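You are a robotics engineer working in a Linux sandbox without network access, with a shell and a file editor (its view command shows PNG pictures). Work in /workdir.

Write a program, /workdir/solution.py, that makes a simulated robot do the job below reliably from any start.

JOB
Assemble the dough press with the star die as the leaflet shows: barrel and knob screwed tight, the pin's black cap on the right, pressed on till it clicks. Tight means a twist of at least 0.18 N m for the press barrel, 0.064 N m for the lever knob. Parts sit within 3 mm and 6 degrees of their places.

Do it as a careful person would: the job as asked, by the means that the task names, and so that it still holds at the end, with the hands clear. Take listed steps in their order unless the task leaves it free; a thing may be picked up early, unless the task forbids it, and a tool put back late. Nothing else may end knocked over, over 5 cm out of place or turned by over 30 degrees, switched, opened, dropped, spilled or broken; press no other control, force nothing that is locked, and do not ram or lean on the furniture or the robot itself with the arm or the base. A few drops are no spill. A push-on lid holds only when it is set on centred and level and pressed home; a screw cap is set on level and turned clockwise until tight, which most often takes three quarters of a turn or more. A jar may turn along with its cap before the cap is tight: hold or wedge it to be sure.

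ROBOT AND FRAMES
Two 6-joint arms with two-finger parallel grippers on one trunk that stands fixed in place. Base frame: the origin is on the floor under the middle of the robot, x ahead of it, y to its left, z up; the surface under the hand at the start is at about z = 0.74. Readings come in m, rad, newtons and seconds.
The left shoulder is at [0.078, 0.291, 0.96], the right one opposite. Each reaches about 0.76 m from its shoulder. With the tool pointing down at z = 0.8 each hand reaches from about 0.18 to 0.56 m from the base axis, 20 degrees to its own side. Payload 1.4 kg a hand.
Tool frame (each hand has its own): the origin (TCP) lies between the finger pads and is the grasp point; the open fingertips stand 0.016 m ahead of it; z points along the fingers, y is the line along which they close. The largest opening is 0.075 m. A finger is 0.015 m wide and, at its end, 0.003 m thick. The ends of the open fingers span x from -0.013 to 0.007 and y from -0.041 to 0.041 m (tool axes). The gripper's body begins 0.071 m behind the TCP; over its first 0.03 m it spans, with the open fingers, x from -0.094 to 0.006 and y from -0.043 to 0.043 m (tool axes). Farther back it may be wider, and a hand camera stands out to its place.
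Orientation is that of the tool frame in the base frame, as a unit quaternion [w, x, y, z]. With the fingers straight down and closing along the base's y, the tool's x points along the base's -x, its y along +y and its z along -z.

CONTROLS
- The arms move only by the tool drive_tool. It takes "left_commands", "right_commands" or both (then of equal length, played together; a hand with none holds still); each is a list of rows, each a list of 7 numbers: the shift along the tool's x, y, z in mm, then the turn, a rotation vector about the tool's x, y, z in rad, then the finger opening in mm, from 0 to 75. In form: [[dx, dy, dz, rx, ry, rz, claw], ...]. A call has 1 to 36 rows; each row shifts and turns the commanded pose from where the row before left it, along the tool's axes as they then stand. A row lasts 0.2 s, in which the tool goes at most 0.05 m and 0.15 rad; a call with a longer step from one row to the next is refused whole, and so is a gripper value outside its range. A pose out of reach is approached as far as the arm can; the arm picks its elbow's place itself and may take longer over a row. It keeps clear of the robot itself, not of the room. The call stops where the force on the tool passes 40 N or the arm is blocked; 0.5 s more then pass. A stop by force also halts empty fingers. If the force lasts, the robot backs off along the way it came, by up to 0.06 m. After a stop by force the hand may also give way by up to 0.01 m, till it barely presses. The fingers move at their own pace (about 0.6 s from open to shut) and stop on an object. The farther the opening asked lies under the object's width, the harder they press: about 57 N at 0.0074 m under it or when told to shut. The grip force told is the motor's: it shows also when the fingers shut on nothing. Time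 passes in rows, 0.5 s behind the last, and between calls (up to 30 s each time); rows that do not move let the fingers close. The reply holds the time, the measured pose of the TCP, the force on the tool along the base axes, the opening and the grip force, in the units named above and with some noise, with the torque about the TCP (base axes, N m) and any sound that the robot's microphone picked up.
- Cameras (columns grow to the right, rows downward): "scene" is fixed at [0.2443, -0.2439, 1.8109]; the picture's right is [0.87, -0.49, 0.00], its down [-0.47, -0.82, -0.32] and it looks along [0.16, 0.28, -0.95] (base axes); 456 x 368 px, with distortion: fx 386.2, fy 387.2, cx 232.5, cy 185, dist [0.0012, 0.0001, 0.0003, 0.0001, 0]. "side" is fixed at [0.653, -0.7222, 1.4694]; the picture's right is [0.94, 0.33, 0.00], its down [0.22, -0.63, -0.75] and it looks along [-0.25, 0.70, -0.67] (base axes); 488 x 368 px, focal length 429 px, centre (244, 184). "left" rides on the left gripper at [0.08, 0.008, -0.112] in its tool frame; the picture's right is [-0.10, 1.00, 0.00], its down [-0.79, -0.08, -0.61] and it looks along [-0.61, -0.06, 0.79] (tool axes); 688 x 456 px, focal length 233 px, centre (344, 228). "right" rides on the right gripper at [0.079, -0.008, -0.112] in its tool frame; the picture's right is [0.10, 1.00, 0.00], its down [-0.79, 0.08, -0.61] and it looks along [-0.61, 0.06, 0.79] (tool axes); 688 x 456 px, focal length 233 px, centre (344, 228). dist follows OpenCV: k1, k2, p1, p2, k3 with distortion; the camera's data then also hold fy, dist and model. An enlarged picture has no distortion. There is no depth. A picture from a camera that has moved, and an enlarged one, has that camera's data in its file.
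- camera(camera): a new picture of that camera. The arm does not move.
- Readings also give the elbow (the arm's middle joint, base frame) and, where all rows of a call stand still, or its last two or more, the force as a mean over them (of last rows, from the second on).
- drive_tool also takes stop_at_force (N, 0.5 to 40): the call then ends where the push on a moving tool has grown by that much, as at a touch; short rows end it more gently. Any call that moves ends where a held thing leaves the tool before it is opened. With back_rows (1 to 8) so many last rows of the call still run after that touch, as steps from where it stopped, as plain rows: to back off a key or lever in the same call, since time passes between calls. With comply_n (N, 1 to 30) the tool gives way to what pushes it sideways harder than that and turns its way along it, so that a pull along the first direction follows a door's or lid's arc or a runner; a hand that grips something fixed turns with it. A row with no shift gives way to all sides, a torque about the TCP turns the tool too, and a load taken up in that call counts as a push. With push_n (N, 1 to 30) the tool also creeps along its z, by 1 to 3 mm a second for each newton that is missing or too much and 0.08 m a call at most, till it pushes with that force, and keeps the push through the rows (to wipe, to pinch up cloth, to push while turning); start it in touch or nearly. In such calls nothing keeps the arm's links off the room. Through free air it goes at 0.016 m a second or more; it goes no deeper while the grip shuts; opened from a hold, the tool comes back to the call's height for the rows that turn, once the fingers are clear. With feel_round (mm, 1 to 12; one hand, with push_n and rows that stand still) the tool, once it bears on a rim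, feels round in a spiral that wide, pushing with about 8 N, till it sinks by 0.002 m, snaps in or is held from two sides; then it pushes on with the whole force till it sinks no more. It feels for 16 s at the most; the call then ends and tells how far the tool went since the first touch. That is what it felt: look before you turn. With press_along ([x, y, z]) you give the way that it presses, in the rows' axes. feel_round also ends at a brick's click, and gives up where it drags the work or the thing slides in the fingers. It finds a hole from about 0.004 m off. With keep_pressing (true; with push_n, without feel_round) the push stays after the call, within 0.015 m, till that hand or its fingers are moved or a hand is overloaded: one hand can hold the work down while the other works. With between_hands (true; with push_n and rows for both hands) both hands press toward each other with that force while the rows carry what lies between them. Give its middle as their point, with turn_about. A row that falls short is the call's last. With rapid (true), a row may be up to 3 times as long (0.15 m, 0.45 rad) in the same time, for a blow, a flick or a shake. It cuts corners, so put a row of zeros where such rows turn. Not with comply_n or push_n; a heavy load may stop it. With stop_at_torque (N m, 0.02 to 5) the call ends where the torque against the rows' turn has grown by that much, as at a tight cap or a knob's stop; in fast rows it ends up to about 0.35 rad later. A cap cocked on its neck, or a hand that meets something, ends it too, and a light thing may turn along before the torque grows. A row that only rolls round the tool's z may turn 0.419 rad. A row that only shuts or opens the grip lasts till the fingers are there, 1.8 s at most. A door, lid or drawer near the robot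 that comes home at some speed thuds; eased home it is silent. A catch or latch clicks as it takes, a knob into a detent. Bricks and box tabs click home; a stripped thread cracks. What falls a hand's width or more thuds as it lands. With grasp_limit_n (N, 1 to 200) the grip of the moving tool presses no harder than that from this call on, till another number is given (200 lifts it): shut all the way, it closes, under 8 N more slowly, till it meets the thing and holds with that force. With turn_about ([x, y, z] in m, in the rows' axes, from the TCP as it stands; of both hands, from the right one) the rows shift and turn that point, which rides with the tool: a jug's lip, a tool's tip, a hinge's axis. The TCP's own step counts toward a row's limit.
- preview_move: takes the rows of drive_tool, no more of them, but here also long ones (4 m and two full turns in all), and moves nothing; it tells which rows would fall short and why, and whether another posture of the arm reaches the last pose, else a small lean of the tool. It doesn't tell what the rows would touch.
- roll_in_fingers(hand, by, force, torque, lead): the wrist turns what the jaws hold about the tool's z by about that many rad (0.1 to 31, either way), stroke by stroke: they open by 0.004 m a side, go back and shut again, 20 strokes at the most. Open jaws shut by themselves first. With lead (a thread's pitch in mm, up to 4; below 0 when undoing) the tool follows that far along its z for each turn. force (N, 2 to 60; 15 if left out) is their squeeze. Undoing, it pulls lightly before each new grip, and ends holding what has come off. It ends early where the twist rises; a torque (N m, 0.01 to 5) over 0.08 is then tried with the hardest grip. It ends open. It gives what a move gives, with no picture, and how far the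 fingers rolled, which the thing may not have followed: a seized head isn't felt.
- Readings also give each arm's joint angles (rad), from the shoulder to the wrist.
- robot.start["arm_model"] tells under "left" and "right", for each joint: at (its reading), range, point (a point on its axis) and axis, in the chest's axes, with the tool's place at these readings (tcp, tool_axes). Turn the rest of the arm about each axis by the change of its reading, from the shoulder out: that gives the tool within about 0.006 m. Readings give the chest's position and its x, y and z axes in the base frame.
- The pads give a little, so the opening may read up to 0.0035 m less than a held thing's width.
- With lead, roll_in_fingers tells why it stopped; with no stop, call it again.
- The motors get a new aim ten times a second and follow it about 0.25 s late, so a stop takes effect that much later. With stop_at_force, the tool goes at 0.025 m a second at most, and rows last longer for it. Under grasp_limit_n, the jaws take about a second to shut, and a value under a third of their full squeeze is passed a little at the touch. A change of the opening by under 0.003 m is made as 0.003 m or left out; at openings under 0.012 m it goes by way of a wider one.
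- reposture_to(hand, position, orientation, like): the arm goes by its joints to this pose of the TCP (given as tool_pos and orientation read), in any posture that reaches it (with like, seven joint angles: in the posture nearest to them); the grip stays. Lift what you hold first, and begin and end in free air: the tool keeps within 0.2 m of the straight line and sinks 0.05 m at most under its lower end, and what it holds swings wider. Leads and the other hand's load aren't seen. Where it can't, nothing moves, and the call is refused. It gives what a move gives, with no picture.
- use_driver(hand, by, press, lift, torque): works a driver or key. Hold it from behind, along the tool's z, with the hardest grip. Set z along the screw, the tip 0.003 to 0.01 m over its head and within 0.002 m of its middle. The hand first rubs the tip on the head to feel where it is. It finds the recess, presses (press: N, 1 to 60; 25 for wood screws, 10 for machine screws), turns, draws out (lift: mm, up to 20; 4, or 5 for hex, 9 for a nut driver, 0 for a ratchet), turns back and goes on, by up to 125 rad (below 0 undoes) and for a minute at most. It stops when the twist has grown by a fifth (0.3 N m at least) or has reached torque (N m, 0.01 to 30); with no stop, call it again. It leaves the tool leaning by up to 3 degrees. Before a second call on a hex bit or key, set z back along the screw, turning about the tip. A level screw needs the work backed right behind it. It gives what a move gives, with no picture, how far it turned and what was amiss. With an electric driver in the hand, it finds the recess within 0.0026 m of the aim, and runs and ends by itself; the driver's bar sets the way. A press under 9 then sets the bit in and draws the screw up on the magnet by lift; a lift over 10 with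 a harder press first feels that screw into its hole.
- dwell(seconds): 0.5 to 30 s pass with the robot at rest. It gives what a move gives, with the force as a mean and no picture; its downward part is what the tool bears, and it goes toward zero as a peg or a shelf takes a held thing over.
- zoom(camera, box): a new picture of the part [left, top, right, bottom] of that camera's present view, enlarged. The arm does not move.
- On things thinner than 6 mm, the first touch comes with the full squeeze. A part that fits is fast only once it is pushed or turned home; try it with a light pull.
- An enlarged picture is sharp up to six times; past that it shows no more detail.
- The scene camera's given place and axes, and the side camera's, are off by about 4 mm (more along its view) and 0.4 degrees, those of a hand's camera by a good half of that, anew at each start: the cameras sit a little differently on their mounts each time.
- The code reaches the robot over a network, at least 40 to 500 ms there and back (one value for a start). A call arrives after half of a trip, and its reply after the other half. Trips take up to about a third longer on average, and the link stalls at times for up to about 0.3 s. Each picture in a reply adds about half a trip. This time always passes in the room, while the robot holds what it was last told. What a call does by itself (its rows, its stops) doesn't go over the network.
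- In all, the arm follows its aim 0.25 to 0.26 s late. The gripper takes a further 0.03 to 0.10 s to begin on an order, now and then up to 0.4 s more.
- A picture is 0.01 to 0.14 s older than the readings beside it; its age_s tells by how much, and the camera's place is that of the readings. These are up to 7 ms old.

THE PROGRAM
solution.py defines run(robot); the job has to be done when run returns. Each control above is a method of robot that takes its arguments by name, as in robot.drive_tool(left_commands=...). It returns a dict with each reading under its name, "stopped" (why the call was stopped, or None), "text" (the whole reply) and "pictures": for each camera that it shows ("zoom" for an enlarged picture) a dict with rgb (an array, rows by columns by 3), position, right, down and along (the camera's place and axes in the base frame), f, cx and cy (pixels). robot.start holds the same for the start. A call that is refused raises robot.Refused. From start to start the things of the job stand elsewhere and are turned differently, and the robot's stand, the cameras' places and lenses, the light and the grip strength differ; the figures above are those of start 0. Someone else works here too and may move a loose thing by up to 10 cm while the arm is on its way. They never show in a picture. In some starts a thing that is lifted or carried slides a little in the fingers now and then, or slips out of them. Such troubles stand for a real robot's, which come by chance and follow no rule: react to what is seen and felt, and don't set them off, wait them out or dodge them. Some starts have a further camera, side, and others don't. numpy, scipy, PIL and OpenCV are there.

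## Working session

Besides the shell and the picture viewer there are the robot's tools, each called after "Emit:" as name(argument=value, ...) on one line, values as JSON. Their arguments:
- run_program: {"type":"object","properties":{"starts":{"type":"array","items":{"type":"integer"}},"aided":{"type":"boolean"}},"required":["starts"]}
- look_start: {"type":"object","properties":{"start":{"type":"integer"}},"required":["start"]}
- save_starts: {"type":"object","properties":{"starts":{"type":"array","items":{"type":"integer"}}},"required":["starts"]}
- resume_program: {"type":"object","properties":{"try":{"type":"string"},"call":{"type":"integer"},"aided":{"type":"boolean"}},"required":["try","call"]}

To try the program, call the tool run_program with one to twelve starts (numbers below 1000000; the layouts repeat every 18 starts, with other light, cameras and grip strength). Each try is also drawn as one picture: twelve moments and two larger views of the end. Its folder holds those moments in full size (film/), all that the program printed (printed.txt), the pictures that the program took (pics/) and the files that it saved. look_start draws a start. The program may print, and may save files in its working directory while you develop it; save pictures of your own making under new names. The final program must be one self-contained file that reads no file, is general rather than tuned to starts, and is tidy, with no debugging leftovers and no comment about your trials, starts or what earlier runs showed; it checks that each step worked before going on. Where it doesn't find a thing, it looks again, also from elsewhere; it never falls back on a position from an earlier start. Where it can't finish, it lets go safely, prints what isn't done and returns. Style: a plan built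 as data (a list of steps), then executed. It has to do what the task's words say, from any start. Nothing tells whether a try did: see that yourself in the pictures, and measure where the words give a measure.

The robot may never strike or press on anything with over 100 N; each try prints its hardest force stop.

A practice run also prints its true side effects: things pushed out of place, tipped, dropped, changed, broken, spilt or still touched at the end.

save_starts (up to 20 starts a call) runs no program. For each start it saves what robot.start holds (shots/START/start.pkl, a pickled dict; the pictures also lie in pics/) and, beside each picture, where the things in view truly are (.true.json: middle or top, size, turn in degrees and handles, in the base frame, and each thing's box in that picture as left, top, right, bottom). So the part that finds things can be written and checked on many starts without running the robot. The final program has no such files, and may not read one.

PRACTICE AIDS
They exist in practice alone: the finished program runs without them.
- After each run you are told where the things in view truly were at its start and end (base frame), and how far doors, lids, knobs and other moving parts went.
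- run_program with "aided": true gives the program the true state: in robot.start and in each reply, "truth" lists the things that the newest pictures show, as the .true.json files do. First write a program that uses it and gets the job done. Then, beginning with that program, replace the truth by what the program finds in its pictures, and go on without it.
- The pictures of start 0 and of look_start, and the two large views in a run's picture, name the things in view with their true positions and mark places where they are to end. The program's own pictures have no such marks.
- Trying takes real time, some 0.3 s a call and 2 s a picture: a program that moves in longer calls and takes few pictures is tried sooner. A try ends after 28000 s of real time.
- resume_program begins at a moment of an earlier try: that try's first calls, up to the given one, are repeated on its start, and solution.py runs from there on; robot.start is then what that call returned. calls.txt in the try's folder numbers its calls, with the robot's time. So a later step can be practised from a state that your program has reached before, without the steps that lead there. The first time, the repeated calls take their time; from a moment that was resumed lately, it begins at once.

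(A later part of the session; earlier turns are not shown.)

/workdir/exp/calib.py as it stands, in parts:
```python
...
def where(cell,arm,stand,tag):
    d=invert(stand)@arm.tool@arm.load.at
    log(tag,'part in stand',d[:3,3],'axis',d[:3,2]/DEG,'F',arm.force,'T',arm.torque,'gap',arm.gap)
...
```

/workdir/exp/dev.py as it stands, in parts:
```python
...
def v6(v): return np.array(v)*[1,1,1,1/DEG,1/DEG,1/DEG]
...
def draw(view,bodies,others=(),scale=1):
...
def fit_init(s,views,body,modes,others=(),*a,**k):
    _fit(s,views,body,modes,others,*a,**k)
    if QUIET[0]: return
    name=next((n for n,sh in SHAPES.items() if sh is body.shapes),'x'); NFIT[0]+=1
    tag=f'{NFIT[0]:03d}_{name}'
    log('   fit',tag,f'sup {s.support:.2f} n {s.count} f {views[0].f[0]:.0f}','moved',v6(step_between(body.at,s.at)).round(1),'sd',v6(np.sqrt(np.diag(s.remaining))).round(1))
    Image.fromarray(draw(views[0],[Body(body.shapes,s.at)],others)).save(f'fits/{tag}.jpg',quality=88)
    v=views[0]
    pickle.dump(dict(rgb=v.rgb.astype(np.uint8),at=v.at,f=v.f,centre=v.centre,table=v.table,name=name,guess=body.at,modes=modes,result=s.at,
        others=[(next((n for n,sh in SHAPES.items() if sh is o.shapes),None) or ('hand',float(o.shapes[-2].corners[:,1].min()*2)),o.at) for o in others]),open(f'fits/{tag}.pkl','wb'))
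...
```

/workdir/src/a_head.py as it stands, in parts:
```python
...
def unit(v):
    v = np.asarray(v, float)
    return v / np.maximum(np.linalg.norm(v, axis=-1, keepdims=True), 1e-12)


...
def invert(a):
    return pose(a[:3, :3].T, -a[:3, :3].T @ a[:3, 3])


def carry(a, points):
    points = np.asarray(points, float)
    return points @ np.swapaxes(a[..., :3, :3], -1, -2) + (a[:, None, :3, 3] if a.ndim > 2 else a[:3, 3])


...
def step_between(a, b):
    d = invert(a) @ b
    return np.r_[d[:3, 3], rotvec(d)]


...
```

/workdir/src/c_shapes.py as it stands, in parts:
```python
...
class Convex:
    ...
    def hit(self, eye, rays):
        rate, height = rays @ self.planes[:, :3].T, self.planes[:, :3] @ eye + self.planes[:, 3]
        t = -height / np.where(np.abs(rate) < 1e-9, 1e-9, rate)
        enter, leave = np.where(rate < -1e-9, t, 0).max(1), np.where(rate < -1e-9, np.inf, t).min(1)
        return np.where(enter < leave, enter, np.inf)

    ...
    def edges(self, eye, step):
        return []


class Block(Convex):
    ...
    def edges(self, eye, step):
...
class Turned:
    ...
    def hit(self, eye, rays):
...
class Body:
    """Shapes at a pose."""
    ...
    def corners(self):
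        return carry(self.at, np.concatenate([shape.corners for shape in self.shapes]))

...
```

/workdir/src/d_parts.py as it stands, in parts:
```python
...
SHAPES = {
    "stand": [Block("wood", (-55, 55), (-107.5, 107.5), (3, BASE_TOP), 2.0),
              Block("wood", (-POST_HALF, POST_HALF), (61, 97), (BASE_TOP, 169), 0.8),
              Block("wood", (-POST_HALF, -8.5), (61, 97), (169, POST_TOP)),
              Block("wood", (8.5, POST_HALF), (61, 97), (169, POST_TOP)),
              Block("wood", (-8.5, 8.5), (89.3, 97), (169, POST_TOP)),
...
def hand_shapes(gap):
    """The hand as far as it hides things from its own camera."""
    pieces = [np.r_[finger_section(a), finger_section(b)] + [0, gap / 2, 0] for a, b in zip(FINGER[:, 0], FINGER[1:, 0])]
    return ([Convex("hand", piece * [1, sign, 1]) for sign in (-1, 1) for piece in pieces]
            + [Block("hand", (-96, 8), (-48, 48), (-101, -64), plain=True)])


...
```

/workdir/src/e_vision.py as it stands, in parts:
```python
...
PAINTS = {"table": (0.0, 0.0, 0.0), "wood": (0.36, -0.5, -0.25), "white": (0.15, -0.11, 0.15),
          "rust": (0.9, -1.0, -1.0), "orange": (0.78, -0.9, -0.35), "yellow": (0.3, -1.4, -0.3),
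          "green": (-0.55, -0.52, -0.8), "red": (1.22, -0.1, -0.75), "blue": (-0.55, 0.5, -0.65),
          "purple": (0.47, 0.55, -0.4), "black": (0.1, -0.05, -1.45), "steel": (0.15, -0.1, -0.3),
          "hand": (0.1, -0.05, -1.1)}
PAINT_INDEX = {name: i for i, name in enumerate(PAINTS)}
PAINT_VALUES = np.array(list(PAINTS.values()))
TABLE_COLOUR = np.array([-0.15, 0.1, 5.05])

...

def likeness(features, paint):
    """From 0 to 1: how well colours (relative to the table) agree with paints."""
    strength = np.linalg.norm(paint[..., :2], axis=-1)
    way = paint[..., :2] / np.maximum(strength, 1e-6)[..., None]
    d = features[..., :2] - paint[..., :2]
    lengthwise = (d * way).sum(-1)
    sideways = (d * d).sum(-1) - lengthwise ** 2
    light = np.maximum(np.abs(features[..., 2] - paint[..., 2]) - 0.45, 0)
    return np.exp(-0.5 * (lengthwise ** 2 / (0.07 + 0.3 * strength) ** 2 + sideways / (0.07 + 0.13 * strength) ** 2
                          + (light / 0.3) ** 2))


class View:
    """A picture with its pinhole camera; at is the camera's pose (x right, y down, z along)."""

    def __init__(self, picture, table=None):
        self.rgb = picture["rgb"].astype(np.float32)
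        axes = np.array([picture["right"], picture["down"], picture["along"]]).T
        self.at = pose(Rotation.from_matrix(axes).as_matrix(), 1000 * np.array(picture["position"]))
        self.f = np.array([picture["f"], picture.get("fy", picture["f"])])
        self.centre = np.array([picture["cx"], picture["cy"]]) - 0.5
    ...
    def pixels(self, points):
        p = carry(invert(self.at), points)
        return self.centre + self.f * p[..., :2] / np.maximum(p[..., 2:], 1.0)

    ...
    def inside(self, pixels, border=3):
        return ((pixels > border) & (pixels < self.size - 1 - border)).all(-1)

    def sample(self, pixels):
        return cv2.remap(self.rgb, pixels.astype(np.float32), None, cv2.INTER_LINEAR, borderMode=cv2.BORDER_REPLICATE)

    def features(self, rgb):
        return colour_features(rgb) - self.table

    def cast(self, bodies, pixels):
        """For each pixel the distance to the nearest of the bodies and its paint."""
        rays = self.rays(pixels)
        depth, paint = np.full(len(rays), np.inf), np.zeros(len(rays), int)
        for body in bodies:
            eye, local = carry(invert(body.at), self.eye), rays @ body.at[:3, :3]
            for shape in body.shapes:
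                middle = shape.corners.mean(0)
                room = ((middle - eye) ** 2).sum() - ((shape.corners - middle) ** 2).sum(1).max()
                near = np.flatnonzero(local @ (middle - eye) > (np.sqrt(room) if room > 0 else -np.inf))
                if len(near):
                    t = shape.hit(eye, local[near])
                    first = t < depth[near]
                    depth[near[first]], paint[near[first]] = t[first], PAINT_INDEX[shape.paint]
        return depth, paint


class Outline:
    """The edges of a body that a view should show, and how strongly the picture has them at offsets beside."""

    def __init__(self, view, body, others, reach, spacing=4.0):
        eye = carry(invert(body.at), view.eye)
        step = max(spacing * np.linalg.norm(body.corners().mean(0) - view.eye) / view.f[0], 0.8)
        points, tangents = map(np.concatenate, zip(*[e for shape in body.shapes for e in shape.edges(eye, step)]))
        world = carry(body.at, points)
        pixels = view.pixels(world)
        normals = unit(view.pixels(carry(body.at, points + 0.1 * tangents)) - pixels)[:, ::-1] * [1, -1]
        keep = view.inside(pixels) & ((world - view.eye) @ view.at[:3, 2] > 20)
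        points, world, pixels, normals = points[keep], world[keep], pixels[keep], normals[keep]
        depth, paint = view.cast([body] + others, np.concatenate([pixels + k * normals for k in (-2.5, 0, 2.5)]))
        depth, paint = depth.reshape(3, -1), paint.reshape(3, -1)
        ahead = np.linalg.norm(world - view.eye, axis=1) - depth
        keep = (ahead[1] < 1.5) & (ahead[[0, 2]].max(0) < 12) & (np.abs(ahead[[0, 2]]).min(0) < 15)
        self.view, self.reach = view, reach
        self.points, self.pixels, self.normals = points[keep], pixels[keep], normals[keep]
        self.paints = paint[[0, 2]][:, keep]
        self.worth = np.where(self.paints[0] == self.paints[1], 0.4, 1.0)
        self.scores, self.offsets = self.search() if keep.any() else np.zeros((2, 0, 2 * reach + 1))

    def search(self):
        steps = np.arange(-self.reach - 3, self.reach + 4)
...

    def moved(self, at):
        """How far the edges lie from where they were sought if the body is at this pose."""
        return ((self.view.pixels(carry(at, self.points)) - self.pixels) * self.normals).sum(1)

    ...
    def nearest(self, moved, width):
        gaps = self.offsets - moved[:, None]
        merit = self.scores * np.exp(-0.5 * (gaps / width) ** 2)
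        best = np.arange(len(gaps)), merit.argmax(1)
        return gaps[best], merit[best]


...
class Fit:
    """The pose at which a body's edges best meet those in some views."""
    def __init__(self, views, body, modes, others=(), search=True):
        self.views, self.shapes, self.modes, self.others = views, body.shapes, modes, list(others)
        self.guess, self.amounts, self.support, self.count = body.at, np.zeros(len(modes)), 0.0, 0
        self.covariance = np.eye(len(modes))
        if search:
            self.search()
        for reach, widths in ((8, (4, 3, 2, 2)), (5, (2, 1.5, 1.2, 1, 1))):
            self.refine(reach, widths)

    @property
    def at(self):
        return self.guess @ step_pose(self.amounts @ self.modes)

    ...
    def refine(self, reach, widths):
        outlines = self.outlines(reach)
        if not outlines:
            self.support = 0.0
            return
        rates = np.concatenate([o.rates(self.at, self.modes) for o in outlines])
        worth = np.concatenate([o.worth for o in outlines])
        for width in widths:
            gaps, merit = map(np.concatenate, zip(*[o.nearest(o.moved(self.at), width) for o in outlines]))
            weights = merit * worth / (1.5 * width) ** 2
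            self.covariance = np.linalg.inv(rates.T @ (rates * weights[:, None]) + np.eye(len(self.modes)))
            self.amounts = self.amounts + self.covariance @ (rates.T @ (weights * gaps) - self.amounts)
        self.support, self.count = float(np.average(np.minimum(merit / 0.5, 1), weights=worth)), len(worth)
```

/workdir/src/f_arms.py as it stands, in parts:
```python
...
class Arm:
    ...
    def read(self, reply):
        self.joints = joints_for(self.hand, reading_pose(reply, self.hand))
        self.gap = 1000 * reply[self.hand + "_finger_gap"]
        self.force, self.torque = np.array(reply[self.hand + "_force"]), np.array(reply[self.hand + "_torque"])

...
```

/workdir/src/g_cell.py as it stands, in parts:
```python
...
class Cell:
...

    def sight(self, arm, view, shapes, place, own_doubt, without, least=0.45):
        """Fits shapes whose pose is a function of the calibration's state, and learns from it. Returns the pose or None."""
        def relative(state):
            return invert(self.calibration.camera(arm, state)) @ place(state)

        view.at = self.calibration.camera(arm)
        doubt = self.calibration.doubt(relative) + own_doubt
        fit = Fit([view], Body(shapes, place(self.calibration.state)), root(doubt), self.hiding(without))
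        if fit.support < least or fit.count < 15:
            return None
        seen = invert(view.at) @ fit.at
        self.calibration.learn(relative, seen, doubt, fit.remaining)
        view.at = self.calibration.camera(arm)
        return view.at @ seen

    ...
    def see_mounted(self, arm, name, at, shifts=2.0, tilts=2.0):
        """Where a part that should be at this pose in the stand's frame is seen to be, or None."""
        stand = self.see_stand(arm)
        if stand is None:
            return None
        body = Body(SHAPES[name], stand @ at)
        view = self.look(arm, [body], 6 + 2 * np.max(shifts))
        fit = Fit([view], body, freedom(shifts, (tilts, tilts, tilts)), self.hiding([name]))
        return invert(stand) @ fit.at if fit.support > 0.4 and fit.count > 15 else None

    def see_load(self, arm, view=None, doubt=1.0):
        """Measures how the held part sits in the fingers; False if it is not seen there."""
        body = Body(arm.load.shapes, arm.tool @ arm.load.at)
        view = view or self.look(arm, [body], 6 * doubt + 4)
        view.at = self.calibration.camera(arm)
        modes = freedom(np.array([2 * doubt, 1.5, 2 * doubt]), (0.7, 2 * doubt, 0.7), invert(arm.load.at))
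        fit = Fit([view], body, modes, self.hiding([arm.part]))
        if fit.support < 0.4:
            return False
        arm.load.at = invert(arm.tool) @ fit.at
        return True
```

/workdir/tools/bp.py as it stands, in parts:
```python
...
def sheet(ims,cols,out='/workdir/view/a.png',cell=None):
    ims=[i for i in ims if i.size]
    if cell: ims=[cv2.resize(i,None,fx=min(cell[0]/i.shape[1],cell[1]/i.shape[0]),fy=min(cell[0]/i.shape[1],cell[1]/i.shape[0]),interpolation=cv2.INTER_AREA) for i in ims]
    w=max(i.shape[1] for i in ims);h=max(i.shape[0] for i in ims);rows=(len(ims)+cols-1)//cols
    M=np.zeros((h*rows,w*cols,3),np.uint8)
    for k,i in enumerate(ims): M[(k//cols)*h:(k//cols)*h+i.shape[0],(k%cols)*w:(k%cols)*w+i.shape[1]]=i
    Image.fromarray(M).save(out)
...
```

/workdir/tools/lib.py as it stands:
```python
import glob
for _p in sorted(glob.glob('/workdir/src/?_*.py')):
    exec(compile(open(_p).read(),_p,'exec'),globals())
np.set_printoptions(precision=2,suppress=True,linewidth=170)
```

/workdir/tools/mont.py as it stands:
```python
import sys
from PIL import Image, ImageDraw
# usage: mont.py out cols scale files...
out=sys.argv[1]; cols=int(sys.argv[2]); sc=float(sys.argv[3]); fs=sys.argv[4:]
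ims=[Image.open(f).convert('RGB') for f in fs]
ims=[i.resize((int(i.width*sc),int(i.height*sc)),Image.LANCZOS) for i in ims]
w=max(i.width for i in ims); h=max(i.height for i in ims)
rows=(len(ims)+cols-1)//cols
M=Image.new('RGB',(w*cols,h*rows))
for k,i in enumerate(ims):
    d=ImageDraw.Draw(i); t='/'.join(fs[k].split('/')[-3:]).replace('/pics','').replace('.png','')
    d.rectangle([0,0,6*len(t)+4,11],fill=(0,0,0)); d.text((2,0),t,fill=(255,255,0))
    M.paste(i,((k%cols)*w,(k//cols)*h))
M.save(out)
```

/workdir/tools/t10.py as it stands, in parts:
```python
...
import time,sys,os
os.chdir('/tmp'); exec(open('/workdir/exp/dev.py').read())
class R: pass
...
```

View /workdir/view/a.png

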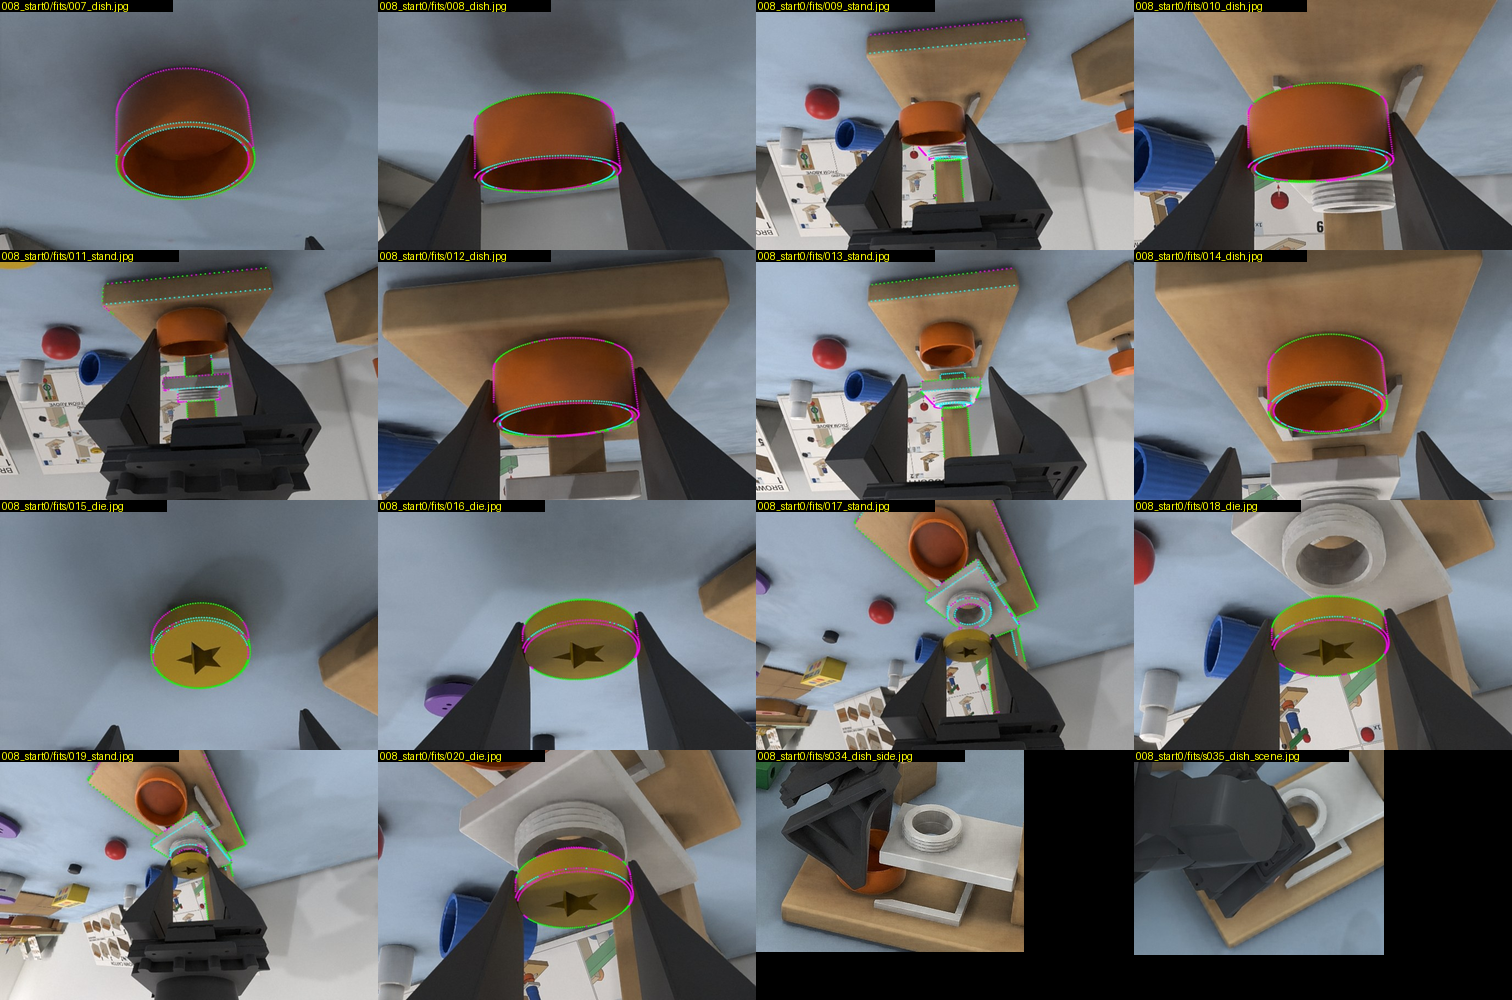

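```bash
cd /workdir/tools && cat >> bp.py <<'E'
def loadfit(p):
    d=pickle.load(open(p,'rb')); v=View.__new__(View); v.rgb=d['rgb'].astype(np.float32); v.at,v.f,v.centre,v.table=d['at'],d['f'],d['centre'],d['table']; v.size=np.array(v.rgb.shape[1::-1])
    d['view']=v; d['others']=[Body(hand_shapes(n[1]) if isinstance(n,tuple) else SHAPES[n],at) for n,at in d['others']]; d['path']=p
    return d
E
cat > t11.py <<'E'
from bp import *
import sys
names=list(PAINTS)
for p in sys.argv[1:]:
    d=loadfit(p); v=d['view']; o=Outline(v,Body(SHAPES[d['name']],d['result']),d['others'],4); g,m=o.nearest(np.zeros(len(o.points)),1.5)
    bad=np.flatnonzero((m<0.2)&(o.worth==1)); print(p,len(bad),v.table)
    for i in bad[::max(len(bad)//5,1)]:
        line=o.pixels[i]+np.array([-9,-5,-2.5,2.5,5,9])[:,None]*o.normals[i]
        f=v.features(v.sample(line[None]))[0]; print(o.pixels[i].round(),names[o.paints[0,i]],names[o.paints[1,i]],' '.join(str(x.round(2).tolist()) for x in f))
E
python3 t11.py ../runs/008_start0/fits/0{07,10,11,20}_*.pkl; cd ..; python3 tools/mont.py view/a.png 2 1 runs/008_start0/fits/0{07,10,11,20}_*.jpg
```

```text
../runs/008_start0/fits/007_dish.pkl 113 [-0.1   0.09  5.08]
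[414. 144.] table rust [0.11999999731779099, -0.03999999910593033, -0.8199999928474426] [0.11999999731779099, -0.07000000029802322, -0.8899999856948853] [0.18000000715255737, -0.05999999865889549, -1.0399999618530273] [0.3799999952316284, -0.17000000178813934, -0.9599999785423279] [0.4000000059604645, -0.18000000715255737, -0.9700000286102295] [0.41999998688697815, -0.20999999344348907, -1.0299999713897705]
[312. 126.] table rust [0.09000000357627869, -0.029999999329447746, -0.8500000238418579] [0.10999999940395355, -0.029999999329447746, -0.9900000095367432] [0.1599999964237213, -0.05000000074505806, -1.2200000286102295] [0.38999998569488525, -0.18000000715255737, -1.1699999570846558] [0.5099999904632568, -0.2800000011920929, -1.2699999809265137] [0.5600000023841858, -0.3100000023841858, -1.2999999523162842]
[226. 170.] table rust [0.10000000149011612, -0.019999999552965164, -0.7200000286102295] [0.10000000149011612, -0.029999999329447746, -0.7200000286102295] [0.10000000149011612, -0.03999999910593033, -0.8399999737739563] [0.1899999976158142, -0.07999999821186066, -0.75] [0.23000000417232513, -0.09000000357627869, -0.7799999713897705] [0.3100000023841858, -0.10999999940395355, -0.8600000143051147]
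[443. 173.] table rust [0.09000000357627869, -0.03999999910593033, -0.800000011920929] [0.07999999821186066, -0.05000000074505806, -0.8700000047683716] [0.15000000596046448, -0.05999999865889549, -0.9200000166893005] [0.33000001311302185, -0.14000000059604645, -0.6899999976158142] [0.3400000035762787, -0.15000000596046448, -0.7699999809265137] [0.36000001430511475, -0.1599999964237213, -0.8399999737739563]
[457. 240.] rust table [0.5799999833106995, -0.3700000047683716, -0.8399999737739563] [0.5199999809265137, -0.27000001072883606, -0.7400000095367432] [0.46000000834465027, -0.2199999988079071, -0.6600000262260437] [0.14000000059604645, -0.05999999865889549, -0.5699999928474426] [0.03999999910593033, -0.05000000074505806, -0.5600000023841858] [0.029999999329447746, -0.03999999910593033, -0.5699999928474426]
[212. 270.] table rust [0.019999999552965164, -0.009999999776482582, -0.28999999165534973] [0.029999999329447746, -0.0, -0.3100000023841858] [0.05000000074505806, -0.009999999776482582, -0.33000001311302185] [0.3400000035762787, -0.14000000059604645, -0.5400000214576721] [0.4300000071525574, -0.17000000178813934, -0.6700000166893005] [0.6299999952316284, -0.4300000071525574, -0.7400000095367432]
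../runs/008_start0/fits/010_dish.pkl 118 [-0.1   0.09  5.08]
[287. 158.] white rust [0.30000001192092896, -0.3700000047683716, -0.6399999856948853] [0.2800000011920929, -0.33000001311302185, -0.7200000286102295] [0.3100000023841858, -0.33000001311302185, -0.6000000238418579] [0.7099999785423279, -0.9300000071525574, -0.7599999904632568] [0.75, -1.0299999713897705, -0.7799999713897705] [0.75, -1.0, -0.75]
[452. 177.] wood rust [0.28999999165534973, -0.3700000047683716, -0.38999998569488525] [0.30000001192092896, -0.3700000047683716, -0.3799999952316284] [0.3199999928474426, -0.3499999940395355, -0.3799999952316284] [0.5, -0.3700000047683716, -0.5699999928474426] [0.5400000214576721, -0.4000000059604645, -0.6100000143051147] [0.550000011920929, -0.4399999976158142, -0.6700000166893005]
[471. 294.] hand rust [0.2800000011920929, -0.14000000059604645, -0.9200000166893005] [0.28999999165534973, -0.15000000596046448, -0.9200000166893005] [0.3100000023841858, -0.15000000596046448, -0.9200000166893005] [0.5899999737739563, -0.38999998569488525, -1.409999966621399] [0.4399999976158142, -0.30000001192092896, -0.4300000071525574] [0.550000011920929, -0.41999998688697815, -0.5400000214576721]
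[377. 325.] white rust [0.14000000059604645, -0.11999999731779099, -0.3100000023841858] [0.12999999523162842, -0.12999999523162842, -0.27000001072883606] [0.23999999463558197, -0.1599999964237213, 0.03999999910593033] [0.75, -0.5699999928474426, -1.0800000429153442] [0.9599999785423279, -1.1299999952316284, -1.7000000476837158] [0.9900000095367432, -1.2300000190734863, -1.7799999713897705]
[466. 251.] rust hand [0.6100000143051147, -0.5199999809265137, -1.25] [0.6800000071525574, -0.5299999713897705, -1.6699999570846558] [0.550000011920929, -0.44999998807907104, -1.75] [0.6000000238418579, -0.4300000071525574, -1.6299999952316284] [0.6800000071525574, -0.5799999833106995, -1.649999976158142] [0.5, -0.2800000011920929, -1.3899999856948853]
[208. 260.] hand rust [0.699999988079071, -0.5600000023841858, -1.659999966621399] [0.7900000214576721, -0.699999988079071, -1.8300000429153442] [0.7400000095367432, -0.6499999761581421, -1.7599999904632568] [0.699999988079071, -0.5899999737739563, -0.8199999928474426] [0.7200000286102295, -0.699999988079071, -0.699999988079071] [0.7099999785423279, -0.6800000071525574, -0.5799999833106995]
../runs/008_start0/fits/011_stand.pkl 58 [-0.1   0.09  5.08]
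[457.  35.] table wood [0.03999999910593033, -0.009999999776482582, -0.9900000095367432] [0.05000000074505806, 0.009999999776482582, -1.2000000476837158] [0.05000000074505806, 0.009999999776482582, -1.2699999809265137] [0.28999999165534973, -0.3199999928474426, -1.1699999570846558] [0.3100000023841858, -0.3799999952316284, -0.9800000190734863] [0.30000001192092896, -0.38999998569488525, -0.9100000262260437]
[391. 227.] table white [0.07000000029802322, -0.07000000029802322, -0.47999998927116394] [0.07999999821186066, -0.09000000357627869, -0.4000000059604645] [0.10000000149011612, -0.10000000149011612, -0.3700000047683716] [0.1599999964237213, -0.12999999523162842, -0.7099999785423279] [0.1599999964237213, -0.14000000059604645, -0.6899999976158142] [0.15000000596046448, -0.14000000059604645, -0.6800000071525574]
[300. 233.] table white [0.029999999329447746, -0.18000000715255737, -0.33000001311302185] [0.14000000059604645, -0.10999999940395355, 0.1599999964237213] [0.18000000715255737, -0.10999999940395355, 0.09000000357627869] [0.14000000059604645, -0.10000000149011612, -0.4399999976158142] [0.12999999523162842, -0.10000000149011612, -0.4399999976158142] [0.14000000059604645, -0.09000000357627869, -0.4099999964237213]
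[302. 256.] table white [0.12999999523162842, -0.10999999940395355, 0.10000000149011612] [0.12999999523162842, -0.10999999940395355, 0.10000000149011612] [0.12999999523162842, -0.11999999731779099, 0.10000000149011612] [0.11999999731779099, -0.10999999940395355, -0.17000000178813934] [0.12999999523162842, -0.10000000149011612, -0.4300000071525574] [0.14000000059604645, -0.09000000357627869, -0.4099999964237213]
[393. 273.] white table [0.11999999731779099, -0.15000000596046448, -0.46000000834465027] [0.11999999731779099, -0.15000000596046448, -0.4399999976158142] [0.12999999523162842, -0.11999999731779099, -0.18000000715255737] [0.11999999731779099, -0.11999999731779099, -0.20000000298023224] [0.11999999731779099, -0.11999999731779099, -0.20000000298023224] [0.10999999940395355, -0.11999999731779099, -0.1899999976158142]
[323. 263.] table white [0.12999999523162842, -0.11999999731779099, 0.10999999940395355] [0.12999999523162842, -0.10999999940395355, 0.12999999523162842] [0.12999999523162842, -0.11999999731779099, 0.14000000059604645] [0.10999999940395355, -0.10000000149011612, 0.11999999731779099] [0.10999999940395355, -0.10000000149011612, 0.10000000149011612] [0.10000000149011612, -0.10000000149011612, 0.10999999940395355]
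../runs/008_start0/fits/020_die.pkl 106 [-0.1   0.09  5.08]
[326. 182.] white yellow [0.2199999988079071, -0.18000000715255737, -1.1799999475479126] [0.20999999344348907, -0.17000000178813934, -1.2100000381469727] [0.2199999988079071, -0.1899999976158142, -1.1799999475479126] [0.3199999928474426, -1.2400000095367432, -0.5899999737739563] [0.3199999928474426, -1.309999942779541, -0.6100000143051147] [0.3199999928474426, -1.2899999618530273, -0.6000000238418579]
[254. 225.] table yellow [0.07000000029802322, -0.05000000074505806, -1.2400000095367432] [0.10999999940395355, -0.07000000029802322, -1.0800000429153442] [0.12999999523162842, -0.14000000059604645, -1.2300000190734863] [0.2800000011920929, -0.800000011920929, -0.36000001430511475] [0.28999999165534973, -0.8799999952316284, -0.4000000059604645] [0.2800000011920929, -0.9300000071525574, -0.38999998569488525]
[397. 181.] white yellow [0.17000000178813934, -0.14000000059604645, -0.9599999785423279] [0.20000000298023224, -0.11999999731779099, -1.0] [0.20999999344348907, -0.1899999976158142, -1.090000033378601] [0.28999999165534973, -1.1799999475479126, -0.6100000143051147] [0.30000001192092896, -1.2300000190734863, -0.6399999856948853] [0.30000001192092896, -1.2200000286102295, -0.6299999952316284]
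[268. 304.] hand yellow [0.019999999552965164, 0.1599999964237213, -0.9599999785423279] [-0.3499999940395355, 0.4300000071525574, -1.0299999713897705] [-0.36000001430511475, 0.4300000071525574, -0.9800000190734863] [0.23999999463558197, -0.3700000047683716, -0.8299999833106995] [0.23999999463558197, -0.5, -0.8799999952316284] [0.23999999463558197, -0.4699999988079071, -0.8600000143051147]
[267. 303.] hand yellow [0.17000000178813934, -0.18000000715255737, -0.9900000095367432] [-0.11999999731779099, 0.33000001311302185, -1.0099999904632568] [-0.3700000047683716, 0.44999998807907104, -1.0499999523162842] [0.25, -0.4300000071525574, -0.8799999952316284] [0.23999999463558197, -0.47999998927116394, -0.8799999952316284] [0.23000000417232513, -0.49000000953674316, -0.8600000143051147]
[250. 257.] hand yellow [0.17000000178813934, -0.1599999964237213, -1.1799999475479126] [0.25999999046325684, -0.5799999833106995, -1.3799999952316284] [0.3100000023841858, -0.8600000143051147, -1.5] [0.23000000417232513, -0.5199999809265137, -0.949999988079071] [0.25, -0.6399999856948853, -0.949999988079071] [0.3199999928474426, -1.7799999713897705, -1.3799999952316284]
```

View /workdir/view/a.png

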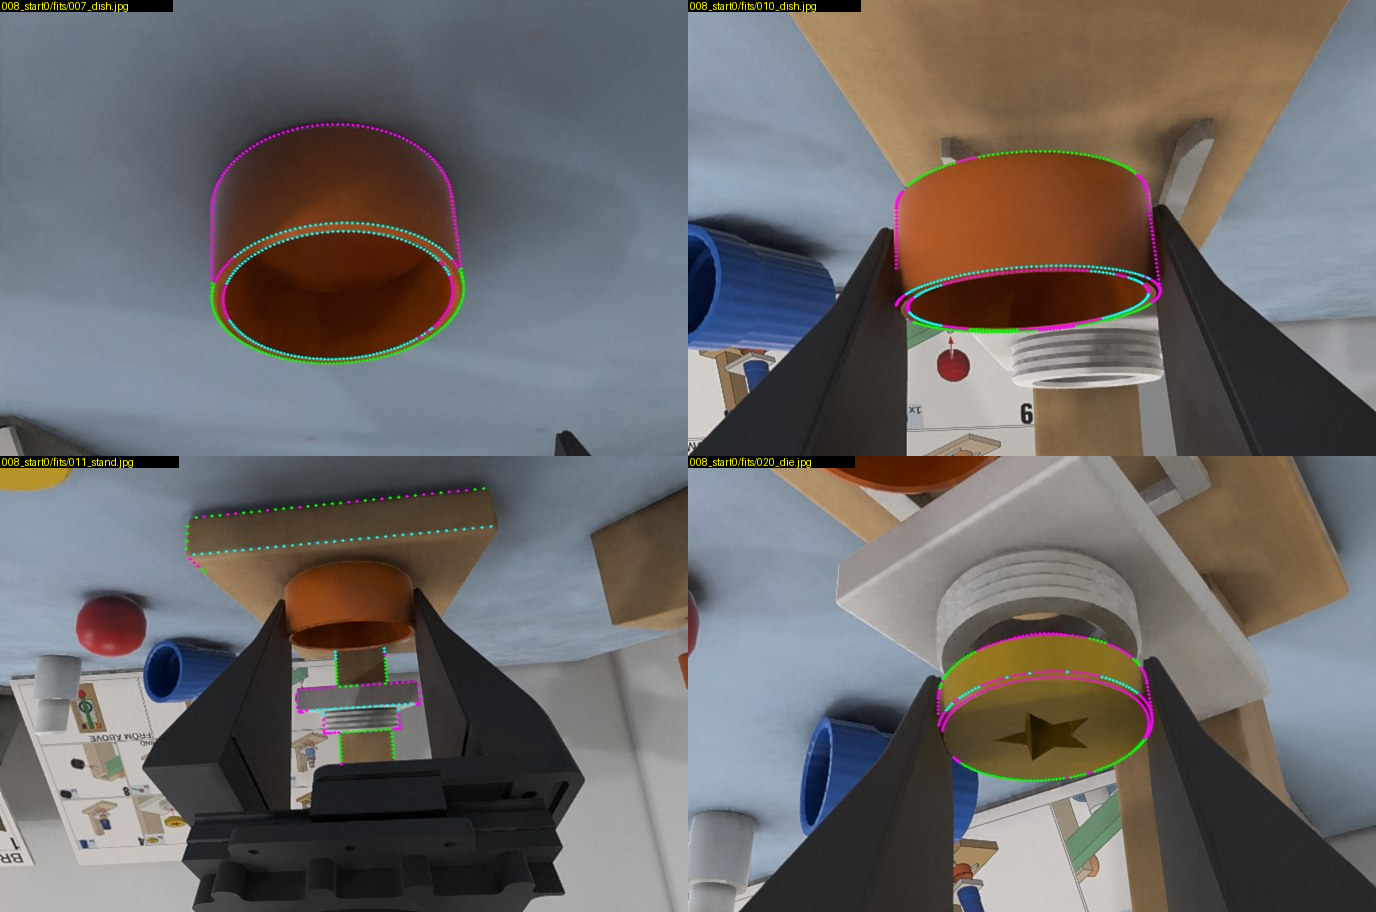

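```bash
cd /workdir && python3 - <<'E'
p='src/e_vision.py'; s=open(p).read()
a=s.index('def likeness('); b=s.index('class View:')
s=s[:a]+'''def likeness(features, paint, palest=0.35):
    """From 0 to 1: how well colours (relative to the table) agree with paints, which gloss pales and shade darkens."""
    tint, wanted = features[..., :2] - GREY, paint[..., :2] - GREY
    square = (wanted ** 2).sum(-1)
    share = np.clip((tint * wanted).sum(-1) / np.maximum(square, 1e-6), palest, 1.5)
    off = ((tint - share[..., None] * wanted) ** 2).sum(-1) / (0.09 + 0.15 * share * np.sqrt(square)) ** 2
    light = np.maximum(np.abs(features[..., 2] - paint[..., 2] + 0.25) - 0.7, 0)
    return np.exp(-0.5 * (off + (light / 0.3) ** 2))


'''+s[b:]
s=s.replace('''TABLE_COLOUR = ''','''GREY = np.array([0.13, -0.09])
TABLE_COLOUR = ''',1)
a=s.index('    def cast('); b=s.index('    def moved(')
s=s[:a]+'''    def cast(self, bodies, pixels):
        """For each pixel the distance to the nearest of the bodies' shapes, that shape's number and its paint."""
        rays = self.rays(pixels)
        depth, number, paint = np.full(len(rays), np.inf), np.full(len(rays), -1), np.zeros(len(rays), int)
        numbers = itertools.count()
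        for body in bodies:
            eye, local = carry(invert(body.at), self.eye), rays @ body.at[:3, :3]
            for shape, index in zip(body.shapes, numbers):
                middle = shape.corners.mean(0)
                room = ((middle - eye) ** 2).sum() - ((shape.corners - middle) ** 2).sum(1).max()
                near = np.flatnonzero(local @ (middle - eye) > (np.sqrt(room) if room > 0 else -np.inf))
                if len(near):
                    t = shape.hit(eye, local[near])
                    first = near[t < depth[near]]
                    depth[first], number[first], paint[first] = t[t < depth[near]], index, PAINT_INDEX[shape.paint]
        return depth, number, paint

    def cover(self, body, others):
        """How well the picture has a body's colours where it should show, and the share of it that should."""
        pixels = self.pixels(body.corners())
        low, high = np.clip(pixels.min(0), -self.size, 2 * self.size), np.clip(pixels.max(0), -self.size, 2 * self.size)
        grid = np.stack(np.meshgrid(*np.linspace(low, high, 30).T), -1).reshape(-1, 2)
        whole = (self.cast([body], grid)[1] >= 0).sum()
        _, number, paint = self.cast([body] + others, grid)
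        shown = (number >= 0) & (number < len(body.shapes)) & self.inside(grid)
        if shown.sum() < 5:
            return 0.0, 0.0
        features = self.features(self.sample(grid[None, shown])[0])
        return float(likeness(features, PAINT_VALUES[paint[shown]]).mean()), shown.sum() / whole


class Outline:
    """The edges of a body that a view should show, and how strongly the picture has them at offsets beside."""

    def __init__(self, view, body, others, reach, spacing=4.0):
        eye = carry(invert(body.at), view.eye)
        step = max(spacing * np.linalg.norm(body.corners().mean(0) - view.eye) / view.f[0], 0.6)
        points, tangents, owners = map(np.concatenate, zip(*[(p, t, np.full(len(p), i)) for i, shape in enumerate(body.shapes)
                                                             for p, t in shape.edges(eye, step)]))
        world = carry(body.at, points)
        pixels = view.pixels(world)
        normals = unit(view.pixels(carry(body.at, points + 0.1 * tangents)) - pixels)[:, ::-1] * [1, -1]
        keep = view.inside(pixels) & ((world - view.eye) @ view.at[:3, 2] > 20)
        points, world, pixels, normals, owners = points[keep], world[keep], pixels[keep], normals[keep], owners[keep]
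        depth, number, paint = (found.reshape(3, -1) for found in
                                view.cast([body] + others, np.concatenate([pixels + k * normals for k in (-2.5, 0, 2.5)])))
        ahead, own = np.linalg.norm(world - view.eye, axis=1) - depth, number == owners
        convex = np.array([isinstance(shape, Convex) for shape in body.shapes])[owners]
        keep = ((ahead[1] < 1.0) | (own[1] & convex)) & ((ahead < 6) | own).all(0) & own.any(0)
        self.view, self.reach = view, reach
        self.points, self.pixels, self.normals = points[keep], pixels[keep], normals[keep]
        self.paints = paint[[0, 2]][:, keep]
        self.worth = np.where(self.paints[0] == self.paints[1], 0.3, 1.0)
        self.scores, self.offsets = self.search() if keep.any() else np.zeros((2, 0, 2 * reach + 1))

    def search(self):
        steps = np.arange(-self.reach - 3, self.reach + 4)
        line = self.pixels[:, None] + steps[:, None] * self.normals[:, None]
        tangents = self.normals[:, None, ::-1] * [1, -1]
        rgb = np.mean([self.view.sample(line + k * tangents) for k in (-2, -1, 0, 1, 2)], 0)
        slope = np.linalg.norm(rgb[:, 2:] - rgb[:, :-2], axis=2)
        before, peak, after = slope[:, 1:-3], slope[:, 2:-2], slope[:, 3:-1]
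        offsets = steps[3:-3] + np.clip(0.5 * (after - before) / np.maximum(2 * peak - before - after, 1e-3), -0.5, 0.5)
        features = self.view.features(0.5 * (rgb[:, 1:] + rgb[:, :-1]))
        a, b = features[:, :-5], features[:, 5:]
        paint_a, paint_b = PAINT_VALUES[self.paints][:, :, None]
        fits = [np.where((index == 0)[:, None], np.maximum(likeness(f, p), 0.7 * (1 - likeness(f, other))), likeness(f, p, 0.2))
                for index, f, p, other in ((self.paints[0], a, paint_a, paint_b), (self.paints[1], b, paint_b, paint_a))]
        wanted = paint_b - paint_a
        wanted[..., 2] *= np.where(np.linalg.norm(wanted[..., :2], axis=-1) < 0.45, 0.2, 0.0)
        change = ((b - a) * [1, 1, 0.3] * unit(wanted)).sum(2) / (0.05 + 0.15 * np.linalg.norm(wanted, axis=-1))
        contrast = np.where((self.worth < 1)[:, None], np.abs(b - a)[..., 2] / 0.08, change)
        scores = (0.25 + 0.75 * np.sqrt(fits[0] * fits[1])) * np.clip(contrast, 0, 1) * peak / (peak + 5)
        scores *= peak / np.maximum(cv2.dilate(peak, np.ones((1, 7))), 1e-3)
        return scores * (peak >= before) * (peak > after) * self.view.inside(line[:, 3:-3], 1), offsets

'''+s[b:]
s=s.replace('''        self.support, self.count = float(np.average(np.minimum(merit / 0.5, 1), weights=worth)), len(worth)''','''        self.support, self.count = float(np.average(np.minimum(merit / 0.4, 1), weights=worth)), len(worth)''')
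s=s.replace('''            self.refine(reach, widths)
''','''            self.refine(reach, widths)
        self.cover, self.shown = views[0].cover(Body(self.shapes, self.at), self.others)
        self.good = self.support > 0.42 and self.count > 15 and self.cover > 0.4
''')
open(p,'w').write(s)
p='src/g_cell.py'; s=open(p).read()
s=s.replace("if fit.support < least or fit.count < 15:","if not fit.good:").replace(", least=0.45","").replace("if fit.support > 0.4 and fit.count > 15 else","if fit.good else").replace("if fit.support < 0.4:","if not fit.good:")
open(p,'w').write(s)
p='exp/dev.py'; s=open(p).read()
s=s.replace("sup {s.support:.2f} n","sup {s.support:.2f} cov {s.cover:.2f} n")
open(p,'w').write(s)
E
cd tools; cat > refit.py <<'E'
from bp import *
import sys,time
ims=[]
for p in sys.argv[2:]:
    d=loadfit(p); v=d['view']; t=time.time(); f=Fit([v],Body(SHAPES[d['name']],d['guess']),d['modes'],d['others'])
    print(p[-24:],f'sup {f.support:.2f} cov {f.cover:.2f} shown {f.shown:.2f} n {f.count}',v6(step_between(d['result'],f.at)).round(1),f'{time.time()-t:.2f}s')
    im=draw(v,[Body(f.shapes,f.at)],d['others'],1,crop=25); ims.append(im)
c=int(sys.argv[1])
if c: sheet(ims,c,cell=(1500//c,1000//c))
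E
python3 refit.py 4 ../runs/008_start0/fits/0{03,05,07,08,09,10,11,12,13,14,15,16,17,18,19,20}_*.pkl
```

```text
tart0/fits/003_stand.pkl sup 0.96 cov 0.96 shown 1.00 n 696 [ 0.  -0.1  0.  -0.1 -0.   0. ] 0.10s
tart0/fits/005_stand.pkl sup 0.89 cov 0.96 shown 0.87 n 609 [-0.2 -1.2  0.3 -0.3 -0.1 -0.4] 0.08s
start0/fits/007_dish.pkl sup 0.83 cov 0.80 shown 1.00 n 460 [-0.2 -0.2 -0.2 -0.1  0.  -0.1] 0.05s
start0/fits/008_dish.pkl sup 0.70 cov 0.89 shown 1.00 n 497 [ 0.   0.1  0.  -0.  -0.  -0. ] 0.06s
tart0/fits/009_stand.pkl sup 0.80 cov 0.96 shown 0.77 n 316 [ 0.2  0.1 -0.  -0.1 -0.1  0.1] 0.06s
start0/fits/010_dish.pkl sup 0.71 cov 0.91 shown 1.00 n 492 [ 0.   0.1  0.   0.   0.  -0. ] 0.06s
tart0/fits/011_stand.pkl sup 0.74 cov 0.95 shown 0.66 n 355 [ 0.  -0.4 -0.2 -0.3 -0.   0. ] 0.06s
start0/fits/012_dish.pkl sup 0.73 cov 0.91 shown 1.00 n 496 [0.7 0.6 0.2 0.  0.2 0. ] 0.06s
tart0/fits/013_stand.pkl sup 0.88 cov 0.95 shown 0.81 n 439 [-0.2 -0.9 -0.1 -0.6  0.1  0. ] 0.06s
start0/fits/014_dish.pkl sup 0.90 cov 0.85 shown 1.00 n 420 [-0.2 -1.4  0.6 -0.2  0.1  0. ] 0.05s
_start0/fits/015_die.pkl sup 0.94 cov 0.93 shown 1.00 n 310 [ 0.3 -0.1  0.2  0.  -0.1 -0. ] 0.04s
_start0/fits/016_die.pkl sup 0.80 cov 0.90 shown 0.99 n 331 [ 0.1  0.   0.1  0.  -0.1 -0. ] 0.04s
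tart0/fits/017_stand.pkl sup 0.91 cov 0.93 shown 0.48 n 486 [ 0.2  0.2 -0.2  0.  -0.1 -0.1] 0.07s
_start0/fits/018_die.pkl sup 0.82 cov 0.91 shown 0.99 n 331 [-0.1  0.  -0.1 -0.   0.  -0. ] 0.05s
tart0/fits/019_stand.pkl sup 0.90 cov 0.94 shown 0.49 n 368 [ 0.4  0.5 -0.4  0.1 -0.1 -0. ] 0.06s
_start0/fits/020_die.pkl sup 0.74 cov 0.91 shown 0.99 n 334 [-0.3  0.1 -0.2  0.   0.2 -0. ] 0.05s
```

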